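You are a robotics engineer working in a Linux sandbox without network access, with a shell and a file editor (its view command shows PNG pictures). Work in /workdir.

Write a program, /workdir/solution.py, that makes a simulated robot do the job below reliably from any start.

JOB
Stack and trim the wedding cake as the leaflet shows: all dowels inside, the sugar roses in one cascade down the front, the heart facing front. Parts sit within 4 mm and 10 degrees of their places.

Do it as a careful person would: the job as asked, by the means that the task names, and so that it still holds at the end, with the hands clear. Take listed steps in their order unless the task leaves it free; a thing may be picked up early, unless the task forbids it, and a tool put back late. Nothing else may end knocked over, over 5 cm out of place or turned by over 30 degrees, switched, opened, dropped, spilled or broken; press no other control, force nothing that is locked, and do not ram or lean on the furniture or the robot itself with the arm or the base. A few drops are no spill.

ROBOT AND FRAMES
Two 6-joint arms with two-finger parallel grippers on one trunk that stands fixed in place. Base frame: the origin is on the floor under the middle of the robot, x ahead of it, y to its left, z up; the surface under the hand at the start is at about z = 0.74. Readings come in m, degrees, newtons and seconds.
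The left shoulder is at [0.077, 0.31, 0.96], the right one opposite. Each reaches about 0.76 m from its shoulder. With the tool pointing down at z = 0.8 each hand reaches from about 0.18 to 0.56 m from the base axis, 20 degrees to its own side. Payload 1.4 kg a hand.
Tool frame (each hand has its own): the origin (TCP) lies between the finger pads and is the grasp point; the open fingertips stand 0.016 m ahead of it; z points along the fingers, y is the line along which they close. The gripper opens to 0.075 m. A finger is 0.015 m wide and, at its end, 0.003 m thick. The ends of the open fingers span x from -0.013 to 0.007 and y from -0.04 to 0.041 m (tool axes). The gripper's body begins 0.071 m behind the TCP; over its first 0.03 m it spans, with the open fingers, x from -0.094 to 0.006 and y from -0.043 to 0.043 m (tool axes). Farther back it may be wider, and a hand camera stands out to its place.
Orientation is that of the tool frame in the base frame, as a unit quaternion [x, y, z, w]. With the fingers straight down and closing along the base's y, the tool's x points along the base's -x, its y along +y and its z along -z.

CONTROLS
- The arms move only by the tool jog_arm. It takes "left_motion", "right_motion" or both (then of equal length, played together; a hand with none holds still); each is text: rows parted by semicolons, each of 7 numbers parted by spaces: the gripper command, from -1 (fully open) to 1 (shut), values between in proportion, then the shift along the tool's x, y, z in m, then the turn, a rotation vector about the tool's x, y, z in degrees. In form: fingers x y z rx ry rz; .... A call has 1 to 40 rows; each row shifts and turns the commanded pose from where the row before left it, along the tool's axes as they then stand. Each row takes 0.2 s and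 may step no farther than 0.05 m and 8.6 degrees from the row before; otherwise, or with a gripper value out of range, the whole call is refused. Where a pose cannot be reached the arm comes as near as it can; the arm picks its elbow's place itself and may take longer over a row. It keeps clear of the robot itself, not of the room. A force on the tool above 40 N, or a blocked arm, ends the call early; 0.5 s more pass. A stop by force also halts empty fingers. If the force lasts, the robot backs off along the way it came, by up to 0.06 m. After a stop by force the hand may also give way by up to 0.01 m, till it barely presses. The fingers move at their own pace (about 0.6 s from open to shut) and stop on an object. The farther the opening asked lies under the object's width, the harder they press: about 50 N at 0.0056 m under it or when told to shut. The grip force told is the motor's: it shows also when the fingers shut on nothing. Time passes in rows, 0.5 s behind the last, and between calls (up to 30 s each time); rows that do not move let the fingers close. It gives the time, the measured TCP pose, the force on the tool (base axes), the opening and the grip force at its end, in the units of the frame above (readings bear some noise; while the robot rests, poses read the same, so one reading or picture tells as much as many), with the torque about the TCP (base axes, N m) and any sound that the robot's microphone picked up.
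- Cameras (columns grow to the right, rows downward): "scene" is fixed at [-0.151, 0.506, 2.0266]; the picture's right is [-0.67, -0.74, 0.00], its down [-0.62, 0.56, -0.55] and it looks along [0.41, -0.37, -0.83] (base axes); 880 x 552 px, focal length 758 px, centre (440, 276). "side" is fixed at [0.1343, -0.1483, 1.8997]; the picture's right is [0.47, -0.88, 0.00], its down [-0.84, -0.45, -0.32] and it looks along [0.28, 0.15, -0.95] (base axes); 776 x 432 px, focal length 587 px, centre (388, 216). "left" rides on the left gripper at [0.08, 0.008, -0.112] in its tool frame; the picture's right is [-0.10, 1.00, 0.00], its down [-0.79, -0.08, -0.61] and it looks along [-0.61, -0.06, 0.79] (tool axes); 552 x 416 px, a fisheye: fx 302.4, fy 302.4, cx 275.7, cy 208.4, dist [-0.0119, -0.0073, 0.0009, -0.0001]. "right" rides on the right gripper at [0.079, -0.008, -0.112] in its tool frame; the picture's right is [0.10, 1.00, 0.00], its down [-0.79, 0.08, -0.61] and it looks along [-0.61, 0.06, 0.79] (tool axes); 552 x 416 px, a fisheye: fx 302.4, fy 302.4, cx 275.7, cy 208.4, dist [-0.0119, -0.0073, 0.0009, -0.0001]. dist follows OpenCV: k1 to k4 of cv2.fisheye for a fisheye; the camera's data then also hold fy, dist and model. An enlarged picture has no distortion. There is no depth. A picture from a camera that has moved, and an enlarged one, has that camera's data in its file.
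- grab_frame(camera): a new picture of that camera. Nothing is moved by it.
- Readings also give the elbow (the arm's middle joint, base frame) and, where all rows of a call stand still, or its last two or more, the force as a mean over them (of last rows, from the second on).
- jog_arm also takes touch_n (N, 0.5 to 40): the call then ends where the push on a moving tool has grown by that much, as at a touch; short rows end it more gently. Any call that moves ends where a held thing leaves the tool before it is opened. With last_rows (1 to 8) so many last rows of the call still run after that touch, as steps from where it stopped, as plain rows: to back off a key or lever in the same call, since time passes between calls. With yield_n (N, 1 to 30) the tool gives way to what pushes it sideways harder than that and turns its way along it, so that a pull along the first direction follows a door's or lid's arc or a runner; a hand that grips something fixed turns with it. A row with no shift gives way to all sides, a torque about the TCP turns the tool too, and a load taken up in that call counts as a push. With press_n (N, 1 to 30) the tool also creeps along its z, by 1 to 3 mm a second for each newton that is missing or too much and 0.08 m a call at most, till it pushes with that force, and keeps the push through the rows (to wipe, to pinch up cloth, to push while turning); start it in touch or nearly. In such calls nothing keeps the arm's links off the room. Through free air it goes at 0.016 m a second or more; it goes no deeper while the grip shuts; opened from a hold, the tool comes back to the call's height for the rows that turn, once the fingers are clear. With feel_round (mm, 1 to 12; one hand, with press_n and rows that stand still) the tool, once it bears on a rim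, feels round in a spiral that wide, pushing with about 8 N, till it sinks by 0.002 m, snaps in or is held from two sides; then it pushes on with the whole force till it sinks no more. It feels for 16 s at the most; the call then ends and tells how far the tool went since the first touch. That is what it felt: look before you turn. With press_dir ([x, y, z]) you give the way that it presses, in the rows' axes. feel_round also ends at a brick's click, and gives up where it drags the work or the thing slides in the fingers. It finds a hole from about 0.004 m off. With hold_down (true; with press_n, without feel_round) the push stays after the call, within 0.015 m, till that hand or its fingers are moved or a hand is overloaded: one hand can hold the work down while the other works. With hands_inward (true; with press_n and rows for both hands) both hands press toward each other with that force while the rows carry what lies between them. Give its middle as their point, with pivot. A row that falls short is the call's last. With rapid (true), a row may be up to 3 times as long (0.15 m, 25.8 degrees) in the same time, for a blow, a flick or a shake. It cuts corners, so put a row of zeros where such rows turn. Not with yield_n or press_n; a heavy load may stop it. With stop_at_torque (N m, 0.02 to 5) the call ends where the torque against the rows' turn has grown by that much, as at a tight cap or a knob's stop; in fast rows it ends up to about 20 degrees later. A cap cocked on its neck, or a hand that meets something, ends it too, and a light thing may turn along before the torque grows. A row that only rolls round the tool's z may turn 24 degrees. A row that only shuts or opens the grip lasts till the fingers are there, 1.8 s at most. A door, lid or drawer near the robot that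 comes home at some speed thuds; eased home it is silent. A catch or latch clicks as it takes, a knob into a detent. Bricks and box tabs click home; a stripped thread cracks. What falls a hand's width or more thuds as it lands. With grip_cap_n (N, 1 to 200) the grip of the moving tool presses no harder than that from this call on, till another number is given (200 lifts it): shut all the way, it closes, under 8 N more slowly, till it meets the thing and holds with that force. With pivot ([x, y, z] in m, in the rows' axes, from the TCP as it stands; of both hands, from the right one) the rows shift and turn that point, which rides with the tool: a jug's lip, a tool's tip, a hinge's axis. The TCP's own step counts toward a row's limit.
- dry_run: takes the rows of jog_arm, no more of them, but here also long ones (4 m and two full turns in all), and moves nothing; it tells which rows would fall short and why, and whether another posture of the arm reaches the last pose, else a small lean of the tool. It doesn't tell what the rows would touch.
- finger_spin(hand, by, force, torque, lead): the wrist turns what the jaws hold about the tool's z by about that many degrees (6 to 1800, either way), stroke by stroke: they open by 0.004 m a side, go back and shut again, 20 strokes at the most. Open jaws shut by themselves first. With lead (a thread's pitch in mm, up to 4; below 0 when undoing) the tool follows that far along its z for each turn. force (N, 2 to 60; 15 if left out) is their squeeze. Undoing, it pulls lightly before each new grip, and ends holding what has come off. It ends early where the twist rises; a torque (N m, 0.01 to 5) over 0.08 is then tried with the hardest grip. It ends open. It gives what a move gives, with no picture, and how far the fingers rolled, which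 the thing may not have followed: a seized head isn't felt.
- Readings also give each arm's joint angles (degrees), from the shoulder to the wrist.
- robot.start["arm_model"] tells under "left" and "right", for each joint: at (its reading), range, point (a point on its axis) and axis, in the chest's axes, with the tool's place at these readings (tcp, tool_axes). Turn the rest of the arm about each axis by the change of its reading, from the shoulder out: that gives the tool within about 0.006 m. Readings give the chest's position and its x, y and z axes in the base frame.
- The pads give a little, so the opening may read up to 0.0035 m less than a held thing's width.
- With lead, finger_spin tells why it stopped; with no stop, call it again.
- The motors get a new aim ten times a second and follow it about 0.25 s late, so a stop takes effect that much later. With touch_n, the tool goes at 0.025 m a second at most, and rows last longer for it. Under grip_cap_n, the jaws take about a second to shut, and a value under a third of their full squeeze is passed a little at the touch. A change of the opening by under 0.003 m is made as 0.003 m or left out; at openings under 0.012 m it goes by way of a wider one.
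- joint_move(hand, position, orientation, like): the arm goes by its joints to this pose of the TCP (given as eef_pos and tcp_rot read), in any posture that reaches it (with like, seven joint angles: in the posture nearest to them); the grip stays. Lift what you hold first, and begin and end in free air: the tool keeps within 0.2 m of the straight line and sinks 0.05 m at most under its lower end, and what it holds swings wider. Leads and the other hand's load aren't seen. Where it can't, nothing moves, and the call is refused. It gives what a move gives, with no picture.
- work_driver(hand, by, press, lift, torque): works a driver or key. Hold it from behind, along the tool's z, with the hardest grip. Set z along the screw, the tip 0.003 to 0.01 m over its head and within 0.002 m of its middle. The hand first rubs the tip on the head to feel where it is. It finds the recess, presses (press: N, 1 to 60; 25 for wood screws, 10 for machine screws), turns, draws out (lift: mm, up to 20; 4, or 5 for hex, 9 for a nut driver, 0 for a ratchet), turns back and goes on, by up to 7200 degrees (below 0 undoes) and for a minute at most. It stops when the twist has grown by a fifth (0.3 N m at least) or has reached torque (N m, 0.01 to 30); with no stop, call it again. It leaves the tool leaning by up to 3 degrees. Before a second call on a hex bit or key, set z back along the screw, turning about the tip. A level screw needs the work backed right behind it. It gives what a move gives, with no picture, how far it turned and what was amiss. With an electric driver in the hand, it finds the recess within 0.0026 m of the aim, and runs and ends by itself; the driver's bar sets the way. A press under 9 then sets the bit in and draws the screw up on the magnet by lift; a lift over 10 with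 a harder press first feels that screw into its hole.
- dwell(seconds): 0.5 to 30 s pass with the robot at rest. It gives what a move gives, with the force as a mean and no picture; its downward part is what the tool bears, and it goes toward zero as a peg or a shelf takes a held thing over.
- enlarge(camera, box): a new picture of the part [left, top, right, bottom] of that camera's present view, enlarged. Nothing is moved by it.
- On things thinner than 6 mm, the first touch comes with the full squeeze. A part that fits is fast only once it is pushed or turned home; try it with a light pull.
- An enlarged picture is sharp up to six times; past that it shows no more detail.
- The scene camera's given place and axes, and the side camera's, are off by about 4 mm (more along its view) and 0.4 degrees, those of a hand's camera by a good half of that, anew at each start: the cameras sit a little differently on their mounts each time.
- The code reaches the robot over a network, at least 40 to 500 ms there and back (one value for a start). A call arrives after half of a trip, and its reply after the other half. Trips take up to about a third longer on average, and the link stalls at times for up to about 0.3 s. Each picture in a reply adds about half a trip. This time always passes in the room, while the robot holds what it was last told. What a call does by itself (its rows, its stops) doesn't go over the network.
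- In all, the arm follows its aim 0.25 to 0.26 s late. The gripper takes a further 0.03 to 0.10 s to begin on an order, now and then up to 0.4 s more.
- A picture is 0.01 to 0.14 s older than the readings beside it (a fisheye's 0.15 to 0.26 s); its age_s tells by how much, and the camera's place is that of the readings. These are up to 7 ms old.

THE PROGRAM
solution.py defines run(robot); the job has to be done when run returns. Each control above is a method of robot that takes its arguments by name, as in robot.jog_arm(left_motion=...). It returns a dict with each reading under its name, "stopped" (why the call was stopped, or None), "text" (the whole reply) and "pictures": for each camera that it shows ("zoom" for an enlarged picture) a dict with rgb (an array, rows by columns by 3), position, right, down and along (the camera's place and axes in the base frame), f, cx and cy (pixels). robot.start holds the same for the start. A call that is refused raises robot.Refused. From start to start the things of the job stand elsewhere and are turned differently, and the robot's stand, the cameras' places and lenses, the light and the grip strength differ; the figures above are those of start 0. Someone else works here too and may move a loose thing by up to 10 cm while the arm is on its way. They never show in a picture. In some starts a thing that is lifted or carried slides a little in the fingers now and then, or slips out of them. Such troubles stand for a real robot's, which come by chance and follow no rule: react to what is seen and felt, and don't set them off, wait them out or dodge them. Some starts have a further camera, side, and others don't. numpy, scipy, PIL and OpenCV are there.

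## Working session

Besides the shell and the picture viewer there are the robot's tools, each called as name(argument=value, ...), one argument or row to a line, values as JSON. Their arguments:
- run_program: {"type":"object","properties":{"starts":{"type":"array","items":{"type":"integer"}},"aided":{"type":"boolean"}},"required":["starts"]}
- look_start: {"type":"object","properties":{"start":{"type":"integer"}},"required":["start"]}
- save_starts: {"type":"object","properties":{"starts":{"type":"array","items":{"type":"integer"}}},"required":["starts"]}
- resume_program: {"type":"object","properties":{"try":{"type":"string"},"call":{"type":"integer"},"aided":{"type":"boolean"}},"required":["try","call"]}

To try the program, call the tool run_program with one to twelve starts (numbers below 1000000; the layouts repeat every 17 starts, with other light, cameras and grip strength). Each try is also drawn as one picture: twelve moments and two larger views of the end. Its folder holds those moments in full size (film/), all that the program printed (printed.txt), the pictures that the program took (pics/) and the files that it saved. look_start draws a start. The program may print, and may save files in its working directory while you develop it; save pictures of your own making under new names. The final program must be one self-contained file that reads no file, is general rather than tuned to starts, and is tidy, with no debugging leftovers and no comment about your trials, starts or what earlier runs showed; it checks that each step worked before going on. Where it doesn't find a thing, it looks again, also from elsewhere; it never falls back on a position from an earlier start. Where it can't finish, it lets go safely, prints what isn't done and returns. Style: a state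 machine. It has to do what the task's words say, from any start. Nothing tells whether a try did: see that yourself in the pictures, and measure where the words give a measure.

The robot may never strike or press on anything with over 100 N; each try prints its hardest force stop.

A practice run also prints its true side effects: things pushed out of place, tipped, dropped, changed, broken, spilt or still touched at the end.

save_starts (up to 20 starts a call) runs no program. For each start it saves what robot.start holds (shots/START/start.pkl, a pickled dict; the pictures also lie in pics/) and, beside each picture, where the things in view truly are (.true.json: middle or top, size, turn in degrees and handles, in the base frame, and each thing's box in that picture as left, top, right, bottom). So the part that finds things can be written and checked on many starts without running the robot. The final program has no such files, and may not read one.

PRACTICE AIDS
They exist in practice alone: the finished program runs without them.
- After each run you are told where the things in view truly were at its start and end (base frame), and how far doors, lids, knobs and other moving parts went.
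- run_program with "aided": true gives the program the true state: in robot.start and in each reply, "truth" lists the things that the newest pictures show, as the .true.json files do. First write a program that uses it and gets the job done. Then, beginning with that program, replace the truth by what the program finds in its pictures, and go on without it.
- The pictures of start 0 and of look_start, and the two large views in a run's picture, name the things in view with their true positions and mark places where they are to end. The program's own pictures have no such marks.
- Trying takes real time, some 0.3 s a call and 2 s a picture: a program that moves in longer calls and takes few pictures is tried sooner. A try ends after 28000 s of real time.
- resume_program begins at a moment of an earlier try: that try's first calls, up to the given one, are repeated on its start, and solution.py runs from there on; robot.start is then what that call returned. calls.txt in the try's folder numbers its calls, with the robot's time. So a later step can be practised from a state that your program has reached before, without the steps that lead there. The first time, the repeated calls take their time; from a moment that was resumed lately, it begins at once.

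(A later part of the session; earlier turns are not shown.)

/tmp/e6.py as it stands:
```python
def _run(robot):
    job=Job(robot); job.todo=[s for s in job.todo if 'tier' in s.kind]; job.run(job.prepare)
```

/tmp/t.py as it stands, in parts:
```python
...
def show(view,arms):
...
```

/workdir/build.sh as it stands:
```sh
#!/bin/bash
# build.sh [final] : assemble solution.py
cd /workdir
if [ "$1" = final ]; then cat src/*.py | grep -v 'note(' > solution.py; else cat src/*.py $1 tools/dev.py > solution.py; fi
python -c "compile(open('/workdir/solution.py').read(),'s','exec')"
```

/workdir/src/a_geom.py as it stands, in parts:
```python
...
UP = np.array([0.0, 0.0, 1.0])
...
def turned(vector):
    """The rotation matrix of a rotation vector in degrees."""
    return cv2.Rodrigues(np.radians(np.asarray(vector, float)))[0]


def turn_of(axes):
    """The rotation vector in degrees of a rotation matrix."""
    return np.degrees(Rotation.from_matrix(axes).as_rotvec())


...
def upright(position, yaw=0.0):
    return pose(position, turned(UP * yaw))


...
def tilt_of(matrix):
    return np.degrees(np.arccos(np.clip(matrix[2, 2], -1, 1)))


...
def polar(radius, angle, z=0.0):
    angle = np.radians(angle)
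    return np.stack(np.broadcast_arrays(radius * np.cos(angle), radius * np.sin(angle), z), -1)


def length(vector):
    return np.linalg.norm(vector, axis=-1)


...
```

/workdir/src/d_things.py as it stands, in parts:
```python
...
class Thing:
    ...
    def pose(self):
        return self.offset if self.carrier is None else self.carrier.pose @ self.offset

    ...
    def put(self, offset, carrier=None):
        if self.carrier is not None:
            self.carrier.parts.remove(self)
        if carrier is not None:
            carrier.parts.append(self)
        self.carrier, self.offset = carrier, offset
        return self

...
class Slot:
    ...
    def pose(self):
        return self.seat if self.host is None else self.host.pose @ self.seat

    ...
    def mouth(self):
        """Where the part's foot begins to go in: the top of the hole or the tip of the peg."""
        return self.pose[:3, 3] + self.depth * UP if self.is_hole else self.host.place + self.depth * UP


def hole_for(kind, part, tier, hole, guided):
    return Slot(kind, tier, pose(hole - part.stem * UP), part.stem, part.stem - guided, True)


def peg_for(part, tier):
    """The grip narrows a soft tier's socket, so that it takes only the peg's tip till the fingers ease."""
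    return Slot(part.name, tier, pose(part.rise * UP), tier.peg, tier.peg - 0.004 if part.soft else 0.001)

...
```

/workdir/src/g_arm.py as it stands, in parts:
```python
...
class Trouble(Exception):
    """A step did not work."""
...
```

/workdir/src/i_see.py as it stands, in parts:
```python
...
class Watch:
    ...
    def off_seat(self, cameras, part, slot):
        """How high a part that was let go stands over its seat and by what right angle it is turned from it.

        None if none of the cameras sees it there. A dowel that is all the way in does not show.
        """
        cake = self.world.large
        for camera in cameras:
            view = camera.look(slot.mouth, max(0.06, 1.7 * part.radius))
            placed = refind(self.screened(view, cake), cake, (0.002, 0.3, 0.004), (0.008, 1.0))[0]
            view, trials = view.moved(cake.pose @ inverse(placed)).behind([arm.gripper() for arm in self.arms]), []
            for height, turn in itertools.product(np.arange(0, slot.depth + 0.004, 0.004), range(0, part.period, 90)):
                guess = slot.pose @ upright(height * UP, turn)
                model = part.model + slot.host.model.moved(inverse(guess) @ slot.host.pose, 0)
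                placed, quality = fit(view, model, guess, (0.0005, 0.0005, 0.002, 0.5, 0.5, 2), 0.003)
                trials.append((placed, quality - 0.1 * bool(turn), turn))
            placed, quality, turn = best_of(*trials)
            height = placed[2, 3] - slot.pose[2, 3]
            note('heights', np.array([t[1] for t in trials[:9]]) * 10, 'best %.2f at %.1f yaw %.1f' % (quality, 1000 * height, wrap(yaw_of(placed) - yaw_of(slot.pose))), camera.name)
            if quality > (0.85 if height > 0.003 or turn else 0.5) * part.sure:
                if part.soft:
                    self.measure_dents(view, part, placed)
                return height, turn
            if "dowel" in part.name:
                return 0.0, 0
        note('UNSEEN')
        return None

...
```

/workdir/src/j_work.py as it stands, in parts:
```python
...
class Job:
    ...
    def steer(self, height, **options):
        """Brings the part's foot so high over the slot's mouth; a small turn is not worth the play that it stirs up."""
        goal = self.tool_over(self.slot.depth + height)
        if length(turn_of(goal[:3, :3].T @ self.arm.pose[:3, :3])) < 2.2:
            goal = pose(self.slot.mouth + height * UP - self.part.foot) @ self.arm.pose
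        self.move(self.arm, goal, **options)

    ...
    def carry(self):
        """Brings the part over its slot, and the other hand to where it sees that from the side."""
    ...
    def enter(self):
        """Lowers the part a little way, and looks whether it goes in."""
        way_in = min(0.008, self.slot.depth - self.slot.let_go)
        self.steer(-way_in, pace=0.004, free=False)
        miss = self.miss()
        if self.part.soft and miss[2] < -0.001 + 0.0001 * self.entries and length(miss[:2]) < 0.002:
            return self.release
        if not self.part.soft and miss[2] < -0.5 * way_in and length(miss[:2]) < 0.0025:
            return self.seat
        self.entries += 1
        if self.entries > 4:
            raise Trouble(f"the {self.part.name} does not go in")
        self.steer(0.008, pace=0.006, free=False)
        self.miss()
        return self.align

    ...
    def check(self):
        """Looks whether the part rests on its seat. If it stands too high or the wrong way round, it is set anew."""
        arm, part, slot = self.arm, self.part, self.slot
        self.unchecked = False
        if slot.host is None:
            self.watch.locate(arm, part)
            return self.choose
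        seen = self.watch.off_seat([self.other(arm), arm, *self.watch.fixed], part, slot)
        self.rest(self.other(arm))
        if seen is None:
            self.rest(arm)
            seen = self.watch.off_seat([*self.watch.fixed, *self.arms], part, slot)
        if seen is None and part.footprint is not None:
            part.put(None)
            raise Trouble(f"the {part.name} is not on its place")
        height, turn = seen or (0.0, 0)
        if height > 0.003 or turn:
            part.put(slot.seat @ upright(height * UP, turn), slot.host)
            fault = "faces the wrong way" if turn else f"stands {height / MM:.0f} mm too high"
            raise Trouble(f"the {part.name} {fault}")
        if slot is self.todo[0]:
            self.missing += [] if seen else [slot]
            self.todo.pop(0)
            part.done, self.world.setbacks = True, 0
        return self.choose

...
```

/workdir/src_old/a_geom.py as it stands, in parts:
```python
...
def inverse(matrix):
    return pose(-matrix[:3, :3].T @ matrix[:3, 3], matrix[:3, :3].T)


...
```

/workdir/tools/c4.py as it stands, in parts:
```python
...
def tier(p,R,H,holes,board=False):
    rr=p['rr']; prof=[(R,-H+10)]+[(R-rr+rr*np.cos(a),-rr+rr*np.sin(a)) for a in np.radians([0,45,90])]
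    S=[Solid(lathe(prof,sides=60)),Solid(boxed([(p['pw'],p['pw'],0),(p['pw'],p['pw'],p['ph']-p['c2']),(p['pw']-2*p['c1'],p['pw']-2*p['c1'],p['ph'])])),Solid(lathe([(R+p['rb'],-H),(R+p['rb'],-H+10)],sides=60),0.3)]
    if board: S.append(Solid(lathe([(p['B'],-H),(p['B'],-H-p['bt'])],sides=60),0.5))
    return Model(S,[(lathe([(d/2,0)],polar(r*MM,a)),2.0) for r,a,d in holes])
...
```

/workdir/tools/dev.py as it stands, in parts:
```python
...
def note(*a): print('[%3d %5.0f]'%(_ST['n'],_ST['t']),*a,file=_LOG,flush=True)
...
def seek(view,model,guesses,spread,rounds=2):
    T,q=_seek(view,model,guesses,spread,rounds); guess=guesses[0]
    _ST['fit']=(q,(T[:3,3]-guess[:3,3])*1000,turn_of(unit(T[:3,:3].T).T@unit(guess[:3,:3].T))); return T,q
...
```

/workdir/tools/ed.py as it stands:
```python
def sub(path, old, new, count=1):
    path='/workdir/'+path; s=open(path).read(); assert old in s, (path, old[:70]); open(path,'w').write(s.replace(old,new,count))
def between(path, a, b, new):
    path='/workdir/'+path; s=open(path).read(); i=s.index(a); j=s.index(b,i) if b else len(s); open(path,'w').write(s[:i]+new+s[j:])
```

```bash
cd /workdir; cat src/a_geom.py src/e_fit.py src/f_find.py; cat x/e6.py; cat my/mp.txt; ps aux | grep mp.py | head -3
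```

```text
import copy
import itertools
from collections import namedtuple

import cv2
import numpy as np
from numpy.linalg import inv as inverse
from scipy.spatial import ConvexHull
from scipy.spatial.transform import Rotation

# ----------------------------------------------------------------------------------------------
# Geometry (metres and degrees; a pose is a 4 x 4 matrix)
# ----------------------------------------------------------------------------------------------
MM = 0.001
UP = np.array([0.0, 0.0, 1.0])


def pose(position=(0, 0, 0), axes=None):
    matrix = np.eye(4)
    matrix[:3, 3] = position
    if axes is not None:
        matrix[:3, :3] = axes
    return matrix


def turned(vector):
    """The rotation matrix of a rotation vector in degrees."""
    return cv2.Rodrigues(np.radians(np.asarray(vector, float)))[0]


def turn_of(axes):
    """The rotation vector in degrees of a rotation matrix."""
    return np.degrees(Rotation.from_matrix(axes).as_rotvec())


def yawed(angle):
    return pose(axes=turned(UP * angle))


def upright(position, yaw=0.0):
    return pose(position, turned(UP * yaw))


def raised(matrix, height):
    return pose(height * UP) @ matrix


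def nudged(matrix, change):
    """Shifted by the first three numbers, and turned about its own origin by the next three (base axes)."""
    return pose(matrix[:3, 3] + change[:3], turned(change[3:6]) @ matrix[:3, :3])


def stretched(scales):
    """Scales along the two diagonals between x and y."""
    diagonals = yawed(45)
    return diagonals @ np.diag([*scales, 1, 1]) @ diagonals.T


def carry(matrix, points):
    return np.asarray(points, float) @ matrix[:3, :3].T + matrix[:3, 3]


def yaw_of(matrix):
    return np.degrees(np.arctan2(matrix[1, 0] - matrix[0, 1], matrix[0, 0] + matrix[1, 1]))


def tilt_of(matrix):
    return np.degrees(np.arccos(np.clip(matrix[2, 2], -1, 1)))


def wrap(angle, period=360):
    return (angle + period / 2) % period - period / 2


def polar(radius, angle, z=0.0):
    angle = np.radians(angle)
    return np.stack(np.broadcast_arrays(radius * np.cos(angle), radius * np.sin(angle), z), -1)


def length(vector):
    return np.linalg.norm(vector, axis=-1)


def unit(vector):
    return vector / np.maximum(length(vector), 1e-12)[..., None]

# ----------------------------------------------------------------------------------------------
# Fitting a model to the edges in a picture
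# ----------------------------------------------------------------------------------------------
MOST_TRIES = 36


def best_of(*trials):
    """Of some results of fits, the one that the picture confirms best."""
    return max(trials, key=lambda trial: trial[1])


def nearest_edges(view, points, directions, reach):
    """For each point: its pixel, the edge's normal, the way to the best edge across it, and that edge's strength."""
    pixels = view.project(points)
    tangent = unit(view.project(points + 1e-4 * directions) - pixels)
    normal = tangent[:, ::-1] * [1, -1]
    steps = np.arange(-reach - 2, reach + 3)
    line = pixels[:, None] + steps[:, None] * normal[:, None]
    profile = sum(view.sample(view.colours, line + side * tangent[:, None]) for side in (-1.5, 0, 1.5)) / 3
    change = length(profile[:, 2:] - profile[:, :-2])
    before, here, after = change[:, :-2], change[:, 1:-1], change[:, 2:]
    strength = here / (profile[:, 2:-2].mean(-1) + 60)
    score = np.minimum(strength, 0.15 + 0.2 * strength) * np.exp(-(steps[2:-2] / reach) ** 2)
    score *= (here >= after) & (here > before)
    best = np.arange(len(points)), score.argmax(1)
    bend = np.minimum(before[best] - 2 * here[best] + after[best], -1e-9)
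    offset = steps[2:-2][best[1]] + np.clip(0.5 * (before[best] - after[best]) / bend, -0.5, 0.5)
    usable = (score[best] > 0) & view.shows(pixels) & view.shows(pixels + offset[:, None] * normal)
    return pixels, normal, offset, usable * ramp(strength[best], 0.02, 0.08)


def edge_table(view, model, placed, slopes, window, scale):
    """A row for each point on the model's visible edges: the way in pixels to the picture's edge, that edge's
    strength, the point's weight, the window, and how far each of the slopes of the pose moves the point that way."""
    local, directions, weights = model.edges(carry(inverse(placed), view.eye), 5 / scale)
    shown = np.flatnonzero(view.shows(view.project(carry(placed, local)))) if len(local) else []
    if len(shown) < 10:
        return np.zeros((0, 4 + len(slopes)))
    points = carry(placed, local[shown])
    pixels, normal, offset, strength = nearest_edges(view, points, directions[shown] @ placed[:3, :3].T, window)
    slide = np.stack([((view.project(points + 1e-5 * axis) - pixels) * normal).sum(1) for axis in np.eye(3)], 1) / 1e-5
    rates = np.stack([(carry(slope, local[shown]) * slide).sum(1) for slope in slopes], 1)
    return np.c_[offset, strength, weights[shown], np.full(len(shown), window), rates]


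def adjust(sights, place, spread, reach):
    """Finds the values with which the edges of some models lie on those of the pictures.

    sights: pairs of a view and a model. place(values): the pose of each of the models.
    spread: how far each value may be from zero.
    reach: how far from the models' edges the pictures are searched at first, in metres (for all, or for each).
    Returns the values, and for each sight the share of the visible edges that the picture confirms.
    """
    spread, values = np.array(spread, float), np.zeros(len(spread))
    scales = np.array([view.f / length(view.eye - carry(placed, model.solids[0].middle))
                       for (view, model), placed in zip(sights, place(values))])
    widest = np.clip(reach * scales, 3, 60)
    narrowing = np.geomspace(widest, 3, 1 + int(2.5 * np.log(widest.max() / 3))).round().astype(int)
    for windows in [*narrowing, [3] * len(sights)]:
        poses = np.array(place(values))
        slopes = np.stack([(place(values + 1e-3 * step) - poses) / 1e-3 for step in np.diag(spread)], 1)
        tables = [edge_table(*sight, *details) for sight, *details in zip(sights, poses, slopes, windows, scales)]
        table, step = np.vstack(tables), np.zeros(len(spread))
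        (offset, strength, weights, window), rates = table[:, :4].T, table[:, 4:]
        for width in np.geomspace(window, np.maximum(0.7, window / 5), 6):
            trust = 0.25 * weights * strength / (width + (offset - rates @ step) ** 2 / width) ** 2
            stiffness = rates.T @ (rates * trust[:, None]) + np.eye(len(step))
            step = np.linalg.solve(stiffness, rates.T @ (trust * offset) - values / spread)
        values = values + step * spread
    confirmed = [(table[:, 1] > 0.15) & (abs(table[:, 0] - table[:, 4:] @ step) < max(1.0, 0.0003 * scale))
                 for table, scale in zip(tables, scales)]
    return values, np.array([table[:, 2] @ good / (table[:, 2].sum() + 3) for table, good in zip(tables, confirmed)])


def fit(view, model, guess, spread, reach):
    """Moves one model from a guess, which may be off by the spread (three shifts, three turns), onto one picture."""
    values, qualities = adjust([(view, model)], lambda values: [nudged(guess, values)], spread, reach)
    return nudged(guess, values), qualities[0]


def likely_shifts(view, model, guess, limits, step):
    """Shifts within the limits that bring the model's edges near the picture's, with their scores, the best first."""
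    local, directions, weights = model.edges(carry(inverse(guess), view.eye), max(0.002, model.bulk() / 25))
    points, directions = carry(guess, local), directions @ guess[:3, :3].T
    shown = np.flatnonzero(view.shows(view.project(points))) if len(points) else []
    if len(shown) < 10:
        return []
    shown = shown[::1 + len(shown) // 120]
    points, directions, weights = points[shown], directions[shown], weights[shown]
    across = 0.7 * step * unit(np.cross(directions, points - view.eye))
    aside = view.project(points + across) - view.project(points)
    counts = (np.array(limits) / step).round()
    shifts = np.array(list(itertools.product(*(step * np.arange(-count, count + 1) for count in counts))))
    pixels = view.project(points + shifts[:, None])
    left, right = view.sample(view.colours, pixels + aside), view.sample(view.colours, pixels - aside)
    strength = ramp(length(left - right) / ((left + right).mean(-1) / 2 + 60), 0.03, 0.2) * view.shows(pixels)
    scores, found = strength @ weights / weights.sum(), []
    sight = unit(points.mean(0) - view.eye)
    while len(found) < MOST_TRIES and scores.max() > 0:
        best = scores.argmax()
        found.append((scores[best], shifts[best]))
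        scores[length(np.cross(shifts - shifts[best], sight)) < 1.6 * step] = 0
    return found


def seek(view, model, guesses, spread, rounds=2):
    """Like fit, but for several guesses that may each be off by twice the spread."""
    limits = 2 * np.array(spread[:3])
    step = min(max(limits.max() / 8, 0.003), model.bulk() / 12)
    limits = np.minimum(limits, 8 * step)
    starts = [(score, pose(shift) @ guess) for guess in guesses
              for score, shift in likely_shifts(view, model, guess, limits, step)]
    best = guesses[0], 0.0
    for tries, (_, start) in enumerate(sorted(starts, key=lambda start: -start[0])[:MOST_TRIES]):
        best = best_of(best, fit(view, model, start, spread, 1.4 * step))
        if best[1] > max(0.85 - 0.015 * tries, 0.72):
            return best
    if rounds > 1:
        best = best_of(best, seek(view, model, [best[0]], np.multiply(spread, (0.5, 0.5, 0.5, 1, 1, 1)), rounds - 1))
    return best

# ----------------------------------------------------------------------------------------------
# Finding a standing thing in a picture
# ----------------------------------------------------------------------------------------------
def likely_poses(view, thing, centre, span, count):
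    """Poses on the table at which the thing's footprint is filled with its colour and the ground around it is not."""
    cell = 0.004
    steps = np.arange(-span, span, cell)
    ground = np.stack(np.broadcast_arrays(centre[0] + steps[:, None], centre[1] + steps, TABLE + thing.rise), -1)
    levels = [ground + rim[0, 2] * UP for rim in thing.footprint]
    shown = np.all([view.shows(view.project(level)) for level in levels], 0).astype(float)
    filled = shown * np.min([view.likeness(thing.colour, level) for level in levels], 0)
    covered = (filled + shown * (1 - np.max([view.likeness("blue", level) for level in levels], 0))) / 2
    rim = thing.footprint[0]
    half = int(length(rim[:, :2]).max() / cell) + 6
    yaws = np.arange(0, 180, 10) if thing.holes == [] and thing.period == 360 else np.zeros(1)
    scores = []
    for yaw in yaws:
        inner = np.zeros((2 * half + 1,) * 2, np.uint8)
        corners = carry(yawed(yaw), rim)[:, 1::-1] / cell + half
        cv2.fillPoly(inner, [corners.round().astype(np.int32)], 1)
        outer = cv2.dilate(inner, np.ones((9, 9))) - cv2.dilate(inner, np.ones((3, 3)))
        means = []
        for zone, image in ((inner, filled), (outer, covered)):
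            total, area = (cv2.filter2D(layer, -1, zone.astype(float), borderType=cv2.BORDER_CONSTANT)
                           for layer in (image, shown))
            means.append(total / np.maximum(area, 0.6 * zone.sum()))
        scores.append(means[0] - means[1])
    best, poses = np.max(scores, 0), []
    while len(poses) < count and best.max() > 0.25:
        at = np.unravel_index(best.argmax(), best.shape)
        poses.append(upright(ground[at], yaws[np.argmax([score[at] for score in scores])]))
        best[length(ground - ground[at]) < 0.04] = 0
    return poses


def turn_by_holes(view, tier, placed, turns):
    """Which of the turns about its own axis brings a tier's open holes onto dark spots."""
    cover = Model([solid for part in tier.parts
                   for solid in part.whole().moved(part.offset).solids if solid.middle[2] > 0])
    holes = [(hole, diameter) for hole, diameter in tier.holes if cover.clearance(hole[None])[0] > 0.004]
    if not holes:
        return 0.0
    view = view.behind([cover.moved(placed)])
    rings = np.array([[lathe([(share * diameter, 0)], hole, 8) for share in (0.25, 0.8)] for hole, diameter in holes])
    pixels = view.project(np.array([carry(placed @ yawed(turn) @ stretched(tier.scales), rings) for turn in turns]))
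    bright, shown = view.tones(pixels)[0], view.shows(pixels)
    darkness = ramp(np.median(bright[:, :, 1], -1) - bright[:, :, 0].mean(-1), 0.06, 0.4) * shown[:, :, 0].all(-1)
    return turns[np.argmax(darkness.sum(1) - 0.1 * (turns / turns.max()) ** 2)]


def best_turn(view, thing, placed, slack):
    """Tries the turns about its own axis that the thing's outline does not tell apart."""
    if thing.is_reference:
        turns = [turn_by_holes(view, thing, placed, np.arange(-40, 41))]
    elif thing.holes:
        turns = [0, turn_by_holes(view, thing, placed, np.arange(-180, 180))]
    else:
        turns = range(0, thing.period, 15) if thing.period < 360 and not tilt_of(thing.fall_at(placed)) else [0]
    spread = (0.005, 0.005, slack[0], slack[1], slack[1], 8)
    return best_of(*(fit(view, thing.whole(), placed @ yawed(turn), spread, 0.004) for turn in turns))


def best_pose(view, thing, guess, slack):
    """The pose near a guess that the picture confirms best, and how well.

    slack: how far the camera may be from where it is thought to be (metres, degrees).
    """
    model, spread = thing.whole(), (0.012, 0.012, slack[0], slack[1], slack[1], 10)
    if thing.colour == "cream":
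        return best_turn(view, thing, seek(view, Model(model.solids), [guess], spread)[0], slack)
    if not thing.falls:
        return seek(view, model, [guess, guess @ yawed(180)], spread)
    return best_of(*(seek(view, model, guess @ thing.stances(fall), spread) for fall in (np.eye(4), *thing.falls)))


def refind(view, thing, narrow, wide):
    """The pose at which a picture shows a thing whose place is known, and how well.

    narrow: the shift and turn by which it is expected to be off, and the reach; wide: shift and turn for a second try.
    """
    best = fit(view, thing.whole(), thing.pose, np.repeat(narrow[:2], 3), narrow[2])
    return best if best[1] >= thing.sure else best_of(best, seek(view, thing.whole(), [thing.pose], np.repeat(wide, 3)))


def find_leaflet(view, leaflet, cake):
    """The leaflet stands behind the cake and faces the robot."""
    guesses = [upright([cake[0] + back, cake[1] + aside, TABLE], yaw)
               for back in (0.18, 0.22, 0.26) for aside in (-0.12, -0.06, 0, 0.06, 0.12) for yaw in (-8, 8)]
    return best_of(*(fit(view, leaflet.model, guess, (0.03, 0.03, 0.003, 0.3, 0.3, 10), 0.03) for guess in guesses))


# ----------------------------------------------------------------------------------------------
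# Measuring a held part against the cake, in the pictures of both hands at once
# ----------------------------------------------------------------------------------------------
# How well the cake (twice) and the part (twice) are confirmed by the holder's and the watcher's picture; the
# corrections of the two arms; the part's offset in the fingers; and how much narrower it is than was thought.
Match = namedtuple("Match", "qualities holder watcher offset scales")


class ViewPair:
    """The views of the hand that holds a part and of the one that watches. Rough: the arms may still be far off."""

    def __init__(self, views, tool, part, cake, middle, rough):
        self.views, self.tool, self.part, self.rough = views, tool, part, rough
        self.cake, self.axis = cake, pose(middle)

    def match(self, offset):
        """Fits the cake and the part to both pictures, beginning at this offset of the part."""
        tool, axis, part = self.tool, self.axis, self.part
        screen = [part.model.moved(tool @ offset)]
        sights = [(view.behind(screen, 0.003 if self.rough else 0.001), self.cake) for view in self.views]
        sights += [(view, part.model + self.cake.moved(inverse(tool @ offset), 0)) for view in self.views]
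        sight_line = unit(part.foot - self.views[1].eye)
        shift, turn, around = (0.004, 2.0, 2.0) if self.rough else (0.002, 0.7, 0.3)
        spread = [shift, shift, shift, turn, turn, turn,            # the holder's pose
                  0.002, 0.002, 0.002, 0.3, 0.3, around,            # the watcher's pose
                  0.0015, 0.0005, 0.0015, 1, 3, 1,                  # the part's offset in the fingers
                  around,                                           # the holder's place around the cake
                  *[0.02 if part.soft else 1e-6] * 2,               # the part's width
                  0.004]                                            # how far off the watcher takes the part to be

        def changes(values):
            holder = axis @ yawed(values[18]) @ inverse(axis) @ nudged(tool, values) @ inverse(tool)
            watcher = nudged(axis, values[6:]) @ inverse(axis)
            return holder, watcher, nudged(np.eye(4), values[12:]) @ offset, 1 + values[19:21]

        def place(values):
            holder, watcher, grasp, scales = changes(values)
            held = tool @ grasp @ stretched(scales)
            watched = inverse(watcher) @ pose(values[21] * sight_line) @ holder @ held
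            return [inverse(holder), inverse(watcher), held, watched]

        reach = np.array([0.008, 0.003, 0.005, 0.008] if self.rough else [0.004, 0.003, 0.004, 0.004])
        values, qualities = adjust(sights, place, spread, reach)
        return Match(qualities, *changes(values))

    def rematch(self, match, view, offset, turns, play):
        """Seeks the part anew in one view, with these turns and this play in the fingers; keeps the better match."""
        guesses = [pose(axes=turned(turn)) for turn in turns]
        change = seek(view.moved(inverse(self.tool)), self.part.model.moved(offset), guesses, play)[0]
        trial = self.match(change @ offset)
        note('SEEK', match.qualities * 10, trial.qualities * 10)
        return trial if trial.qualities.sum() > match.qualities.sum() + 0.15 else match


def run(robot):
    job=Job(robot); job.todo=[s for s in job.todo if 'tier' in s.kind]; job.run(job.prepare)
150 L14 at [ 75. -27.] yaw  -86 reach 69 |* (inf) to [33. 14.] r9.4 h1 [43. 68.] | r0.1 h0 [60. 36.] 36s
167 L14 at [ 73. -27.] yaw  -77 reach 67 | r7.4 h0 [-32.  56.] 23s
307 L1 at [ 60. -36.] yaw -171 reach 54 | r4.7 h1 [ 9. 48.] 19s
328 L5 at [ 34. -41.] yaw  -29 reach 30 | r4.7 h0 [61. 44.] 19s
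341 L1 at [ 59. -35.] yaw -164 reach 53 | r4.7 h1 [16. 48.] 18s
346 L6 at [ 27. -42.] yaw  150 reach 24 | r5.1 h0 [-120.   32.] 23s
agent    15095  0.0  0.0   4320  2672 ?        S    04:59   0:00 grep mp.py
```

```bash
cd /workdir; cp -r src src_old/v32 2>/dev/null; cat tools/ed.py; ls runs/058_start1068/ck; cat tools/dev.py | head -120
```

```text
def sub(path, old, new, count=1):
    path='/workdir/'+path; s=open(path).read(); assert old in s, (path, old[:70]); open(path,'w').write(s.replace(old,new,count))
def between(path, a, b, new):
    path='/workdir/'+path; s=open(path).read(); i=s.index(a); j=s.index(b,i) if b else len(s); open(path,'w').write(s[:i]+new+s[j:])
11.pkl
12.pkl
13.pkl
142.pkl
143.pkl
211.pkl
212.pkl
279.pkl
280.pkl
33.pkl
348.pkl
349.pkl
35.pkl
39.pkl
40.pkl
417.pkl
418.pkl
43.pkl
45.pkl
46.pkl
48.pkl
485.pkl
486.pkl
49.pkl
52.pkl
54.pkl
55.pkl
553.pkl
554.pkl
57.pkl
58.pkl
60.pkl
621.pkl
63.pkl
69.pkl
73.pkl
74.pkl
8.pkl
# ---- development logging (not part of the final program)
import os, pickle, time as _time
np.set_printoptions(precision=1, suppress=True, linewidth=220)
_TXT=open('texts.txt','w'); _LOG=open('log.txt','w'); _ST={'t':0,'n':0,'pic':0,'robot':None}; _MOVES=[]
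def note(*a): print('[%3d %5.0f]'%(_ST['n'],_ST['t']),*a,file=_LOG,flush=True)
class _Robot:
    def __init__(s,r): s._r=r; s.start=r.start; s.Refused=r.Refused
    def __getattr__(s,k):
        f=getattr(s._r,k)
        def g(**kw):
            o=f(**kw); _ST['n']+=1; _ST['t']=o.get('time',_ST['t'])
            if k not in('enlarge','grab_frame'): print(_ST['n'],k,repr(o.get('stopped')),o.get('text','').replace('\n',' // '),file=_TXT,flush=True)
            if o.get('stopped'): note('STOP',o['stopped'][:110])
            for w in ('thud','click','crack'):
                if w in o.get('text',''): note('SOUND',[l for l in o['text'].split('\n') if w in l])
            if 'truth' in o: _ST['truth']=o['truth']
            if k in('jog_arm','dwell'): _ST['last']=o
            return o
        return g
_fit=fit; _adjust=adjust; _FITS={}
def adjust(sights,place,spread,reach):
    v,Q=_adjust(sights,place,spread,reach)
    for (view,model),T,q in zip(sights,place(v),Q):
        eye=carry(inverse(T),view.eye); X=model.edges(eye,5*length(eye-model.solids[0].middle)/view.f)[0]
        if len(X):
            u=view.project(carry(T,X)); _FITS.setdefault(getattr(view,'n',0),[]).append((q,u[view.shows(u)].astype(np.float16),len(sights)))
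    return v,Q
def fit(view,model,guess,spread,reach):
    T,q=_fit(view,model,guess,spread,reach)
    _ST['fit']=(q,(T[:3,3]-guess[:3,3])*1000,turn_of(unit(T[:3,:3].T).T@unit(guess[:3,:3].T))); return T,q
_seek=seek
def seek(view,model,guesses,spread,rounds=2):
    T,q=_seek(view,model,guesses,spread,rounds); guess=guesses[0]
    _ST['fit']=(q,(T[:3,3]-guess[:3,3])*1000,turn_of(unit(T[:3,:3].T).T@unit(guess[:3,:3].T))); return T,q
_bt=best_turn
def best_turn(view,thing,placed,slack):
    T,q=_bt(view,thing,placed,slack); _ST['fit']=(q,*_ST['fit'][1:]); return T,q
_look=Camera.look
def _l(c,*a):
    v=_look(c,*a); v.n=_ST['n']; return v
Camera.look=_l
def _wrap(cls,name,fmt,static=False):
    f=getattr(cls,name)
    def g(*a,**k):
        try: r=f(*a,**k)
        except Trouble as e: note(name,'TROUBLE',e,*(_F() if name!='see_together' else [_ST['both'][0]*10])); raise
        m=fmt(r,*a,**k)
        if m is not None: note(name,*m)
        return r
    setattr(cls,name,staticmethod(g) if static else g)
_F=lambda:('q %.2f'%_ST['fit'][0],_ST['fit'][1],_ST['fit'][2])
_wrap(Watch,'locate',lambda r,s,a,t:(a.name,t.name,*_F(),'at',t.place*1000,'%.1f'%yaw_of(t.pose),'corr',a.shift*1000,turn_of(a.twist)))
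_wrap(Watch,'search',lambda r,s,c,v,t,*a:(c.name,t.name,(t.place*1000,round(yaw_of(t.pose))) if r else None,'q %.2f'%_ST.get('fit',[0])[0]))
_wrap(Watch,'register',lambda r,s,a,t:(a.name,t.name,*_F()))
_wrap(Watch,'see_together',lambda r,s,h,w,p,*k:('q',(_ST['both'][0]*100).astype(int),'sq',p.scales*100,'off',(inverse(p.offset)[:3,3])*1000,'lean %.1f'%(180-tilt_of(p.offset)),'H',turn_of(_ST['both'][1][0][:3,:3])))
_wrap(Arm,'close',lambda r,a,f:(a.name,'w %.1f'%(a.opening*1000),_ST['last'][a.name+'_finger_force']))
_go=Arm.go
def _g(a,*goals,**k):
    q0=joints_of(a.root,a.reading); r=_go(a,*goals,**k); e=inverse(goals[-1])@a.pose
    _MOVES.append((a.name,_ST['n'],q0,joints_of(a.root,a.as_read(goals[-1])),joints_of(a.root,a.command),joints_of(a.root,a.reading),[p.name for p in a.parts],k.get('free',True),r,a.load,a.root))
    note('  go',a.name,len(goals),goals[-1][:3,3]*1000,np.array(heading_and_lean(goals[-1])),'err',(a.pose[:3,3]-goals[-1][:3,3])*1000,'%.1f'%length(turn_of(e[:3,:3])),'w %.1f'%(a.opening*1000),*(['F',np.array(_ST['last'][a.name+'_force'])] if not k.get('free',True) else [])); return r
Arm.go=_g
import sys,types,glob
_M=types.ModuleType('sol'); sys.modules['sol']=_M
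for _c in (View,Solid,Model,Thing,Slot,World,Camera,Arm,Watch,Job,Hold,Plan): _c.__module__='sol'; setattr(_M,_c.__name__,_c)
View.__getstate__=lambda s:{**s.__dict__,'colours':None,'hidden':None}
View.__copy__=lambda s:(lambda v:(v.__dict__.update(s.__dict__),v)[1])(View.__new__(View))
class _P(pickle.Pickler):
    def persistent_id(s,o): return 'robot' if isinstance(o,_Robot) else None
class _U(pickle.Unpickler):
    def persistent_load(s,i): return _ST['robot']
os.makedirs('ck',exist_ok=True)
def _state(name):
    f=getattr(Job,name)
    def g(job,*a):
        note('=====',name); _ST['job']=job
        with open('ck/%d.pkl'%_ST['n'],'wb') as o: _P(o).dump((name,job))
        return f(job,*a)
    g.__name__=name; setattr(Job,name,g)
for _n in 'survey choose approach grip set_down carry align enter seat release check press recover finish give_up put_back pick_up'.split():
    if hasattr(Job,_n): _state(_n)
def _snap(name):
    f=getattr(Watch,name)
    def g(*a,**k):
        if _ST.get('job') and not os.path.exists('ck/%d.pkl'%_ST['n']):
            with open('ck/%d.pkl'%_ST['n'],'wb') as o: _P(o).dump((name,_ST['job']))
        return f(*a,**k)
    setattr(Watch,name,g)
for _n in ('locate','see_together','off_seat'): _snap(_n)
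def restore(path):
    name,job=_U(open(path,'rb')).load(); W=World(); _ST['n']=int(os.path.basename(path)[:-4])
    for old,new in zip(job.world.things,W.things):
        for k,v in new.__dict__.items():
            if k not in('carrier','offset','parts','name','pinkness','scales','done') or not hasattr(old,k): setattr(old,k,v)
    for t in job.world.things:
        if t.__dict__.get('squash',1)!=1: t.scales=np.where(abs(polar(1,[45,135])@t.offset[1,:3])>0.7,t.squash,1); t.squash=1
        t.reshape(t.scales)
    for s in [*job.todo,job.slot,job.origin]:
        if s is not None and 'seat' in s.__dict__: s.plain_seat=s.__dict__.pop('seat')
    steps=job.world.leaflet_steps()[-len(job.todo):] if job.todo else []
    if [s.kind for s in steps]==[s.kind for s in job.todo]:
        for old,new in zip(job.todo,steps): old.__dict__.update(new.__dict__)
    for k,v in W.__dict__.items():
        if not hasattr(job.world,k): setattr(job.world,k,v)
    for k,v in Job(_ST['robot0']).__dict__.items():
        if not hasattr(job,k): setattr(job,k,v)
    job.robot=_ST['robot']
    if job.hold is None and job.part is not None: job.hold=job.part.holds[0]
    return name,job
_print=print
def print(*a,**k):
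    if 'file' not in k: note('PRINT',*a)
    _print(*a,**k)
_run=run
def run(robot):
    t0=_time.process_time(); R=_ST['robot']=_Robot(robot); _ST['robot0']=types.SimpleNamespace(start=pickle.load(open(glob.glob('/workdir/shots/*/start.pkl')[0],'rb')))
    try:
        if robot.start.get('time',0)>1:
            name,job=restore(open('/workdir/resume.txt').read().strip()); open('offset.txt','w').write(str(_ST['n']))
            if 'experiment' in globals(): experiment(job,R)
```

```bash
cd /workdir; python - <<'EOF'
import sys; sys.path.insert(0,'tools')
from ed import sub,between
sub('src/i_see.py','''        """How high a part that was let go stands over its seat and by what right angle it is turned from it.

        None if none of the cameras sees it there. A dowel that is all the way in does not show.
        """''','''        """The pose of a part that was let go, relative to its seat; None if none of the cameras sees it there.

        A dowel that is all the way in does not show.
        """''')
sub('src/i_see.py','''                return height, turn
            if "dowel" in part.name:
                return 0.0, 0
''','''                return upright(height * UP, turn)
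            if "dowel" in part.name:
                return np.eye(4)
            if part.soft:
                placed, quality = seek(view, part.model, slot.jams(part), (0.004,) * 3 + (4,) * 3)
                note('jam q %.2f tilt %.1f' % (quality, tilt_of(placed)), (carry(placed, -part.rise * UP) - slot.mouth) * 1000)
                if quality > part.sure:
                    return inverse(slot.pose) @ placed
''')
sub('src/d_things.py','''else self.host.place + self.depth * UP

''','''else self.host.place + self.depth * UP

    def jams(self, tier):
        """The poses in which a tier leans on its rim if it has taken only the tip of the peg."""
        height = self.depth - 0.005
        slope = np.degrees(np.arcsin(height / tier.radius))
        return [self.pose @ pose((height - tier.rise) * UP, turned(polar(slope, way))) @ pose(tier.rise * UP)
                for way in range(0, 360, 20)]

''')
between('src/j_work.py','        height, turn = seen or (0.0, 0)\n','        if slot is self.todo[0]:','''        if seen is not None and (seen[2, 3] > 0.003 or length(turn_of(seen[:3, :3])) > 5):
            part.put(slot.seat @ seen, slot.host)
            raise Trouble(f"the {part.name} does not sit right")
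''')
sub('src/j_work.py','self.missing += [] if seen else [slot]','self.missing += [slot] if seen is None else []')
sub('src/j_work.py','If it stands too high or the wrong way round, it is set anew.','If it stands too high, askew or turned, it is set anew.')
sub('src/j_work.py','''        if self.part.soft and miss[2] < -0.001 + 0.0001 * self.entries and length(miss[:2]) < 0.002:
            return self.release
        if not self.part.soft and miss[2] < -0.5 * way_in and length(miss[:2]) < 0.0025:
''','''        if part.soft and miss[2] < -0.001 and tilt_of(part.pose) > 2.5:    # it might jam when it is let go
            self.steer(miss[2] - 0.001, pace=0.004, free=False)
            miss = self.miss()
        if part.soft and miss[2] < 0.0001 * (self.entries - 10) and length(miss[:2]) < 0.002 and tilt_of(part.pose) < 3:
            return self.release
        if not part.soft and miss[2] < -0.5 * way_in and length(miss[:2]) < 0.0025:
''')
sub('src/j_work.py','''        way_in = min(0.008, self.slot.depth - self.slot.let_go)
''','''        part, way_in = self.part, min(0.008, self.slot.depth - self.slot.let_go)
''')
sub('src/j_work.py','''raise Trouble(f"the {self.part.name} does not go in")''','''raise Trouble(f"the {part.name} does not go in")''')
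EOF
./build.sh; echo /workdir/runs/058_start1068/ck/63.pkl > resume.txt; sed -n 120,140p tools/dev.py
```

```text
            if 'experiment' in globals(): experiment(job,R)
            else: job.run(getattr(job,name))
        else: _run(R)
    finally:
        note('cpu %.0f'%(_time.process_time()-t0)); pickle.dump(_FITS,open('fits.pkl','wb')); pickle.dump(_MOVES,open('moves.pkl','wb'))
```

resume_program(
  try="058_start1068",
  call=63,
)

```text
start 1068: the program ran to its end; ended at 1396 s after 840 calls; force stops 0; side effects: tier middle broken; tier top broken; picture: runs/059_start1068/film.png
truly, at the start (base frame, m): long dowel middle [0.598, 0.313, 0.786], turned -97.0 degrees; long dowel middle [0.592, 0.263, 0.786], turned -97.0 degrees; long dowel middle [0.585, 0.213, 0.786], turned -97.0 degrees; long dowel middle [0.579, 0.164, 0.786], turned -97.0 degrees; medium cake tier middle [0.352, 0.265, 0.786], turned 6.0 degrees; short dowel middle [0.545, 0.294, 0.777], turned -97.0 degrees; short dowel middle [0.539, 0.245, 0.777], turned -97.0 degrees; short dowel middle [0.532, 0.195, 0.777], turned -97.0 degrees; small cake tier middle [0.764, -0.307, 0.78], turned -170.0 degrees; blue sugar rose middle [0.557, -0.225, 0.775], turned -89.0 degrees; pink sugar rose middle [0.558, -0.285, 0.775], turned -89.0 degrees; blue sugar rose middle [0.559, -0.345, 0.775], turned -89.0 degrees; pink sugar rose middle [0.503, -0.256, 0.775], turned -89.0 degrees; blue sugar rose middle [0.504, -0.316, 0.775], turned -89.0 degrees; heart topper middle [0.414, -0.312, 0.78], turned 125.0 degrees; sugar flower block middle [0.531, -0.285, 0.754], turned -89.0 degrees
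truly, at the end (base frame, m): long dowel middle [0.598, 0.313, 0.786], turned -97.0 degrees; long dowel middle [0.592, 0.263, 0.786], turned -97.0 degrees; long dowel middle [0.585, 0.213, 0.786], turned -97.0 degrees; long dowel middle [0.579, 0.164, 0.786], turned -97.0 degrees; medium cake tier middle [0.45, -0.05, 0.896], turned -89.0 degrees; short dowel middle [0.545, 0.294, 0.777], turned -97.0 degrees; short dowel middle [0.539, 0.245, 0.777], turned -97.0 degrees; short dowel middle [0.532, 0.195, 0.777], turned -97.0 degrees; small cake tier middle [0.254, -0.567, 0.768], turned -80.0 degrees; blue sugar rose middle [0.557, -0.225, 0.775], turned -89.0 degrees; pink sugar rose middle [0.558, -0.285, 0.775], turned -89.0 degrees; blue sugar rose middle [0.559, -0.345, 0.775], turned -89.0 degrees; pink sugar rose middle [0.503, -0.256, 0.775], turned -89.0 degrees; blue sugar rose middle [0.504, -0.316, 0.775], turned -89.0 degrees; heart topper middle [0.491, -0.49, 0.749], turned 144.0 degrees; sugar flower block middle [0.531, -0.285, 0.754], turned -89.0 degrees
In step 'check': the medium tier does not sit right.
In step 'align': the medium tier is not seen over the cake.
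In step 'align': the medium tier is not seen over the cake.
In step 'enter': the small tier does not go in.
In step 'enter': the small tier is not seen over the cake.
In step 'carry': the small tier has slipped out of the fingers.
In step 'check': the small tier is not on its place.
In step 'survey': not found: small tier.
In step 'survey': not found: small tier.
In step 'survey': not found: small tier.
In step 'survey': not found: small tier.
In step 'survey': not found: small tier.
Not done: small tier on the medium tier.
```

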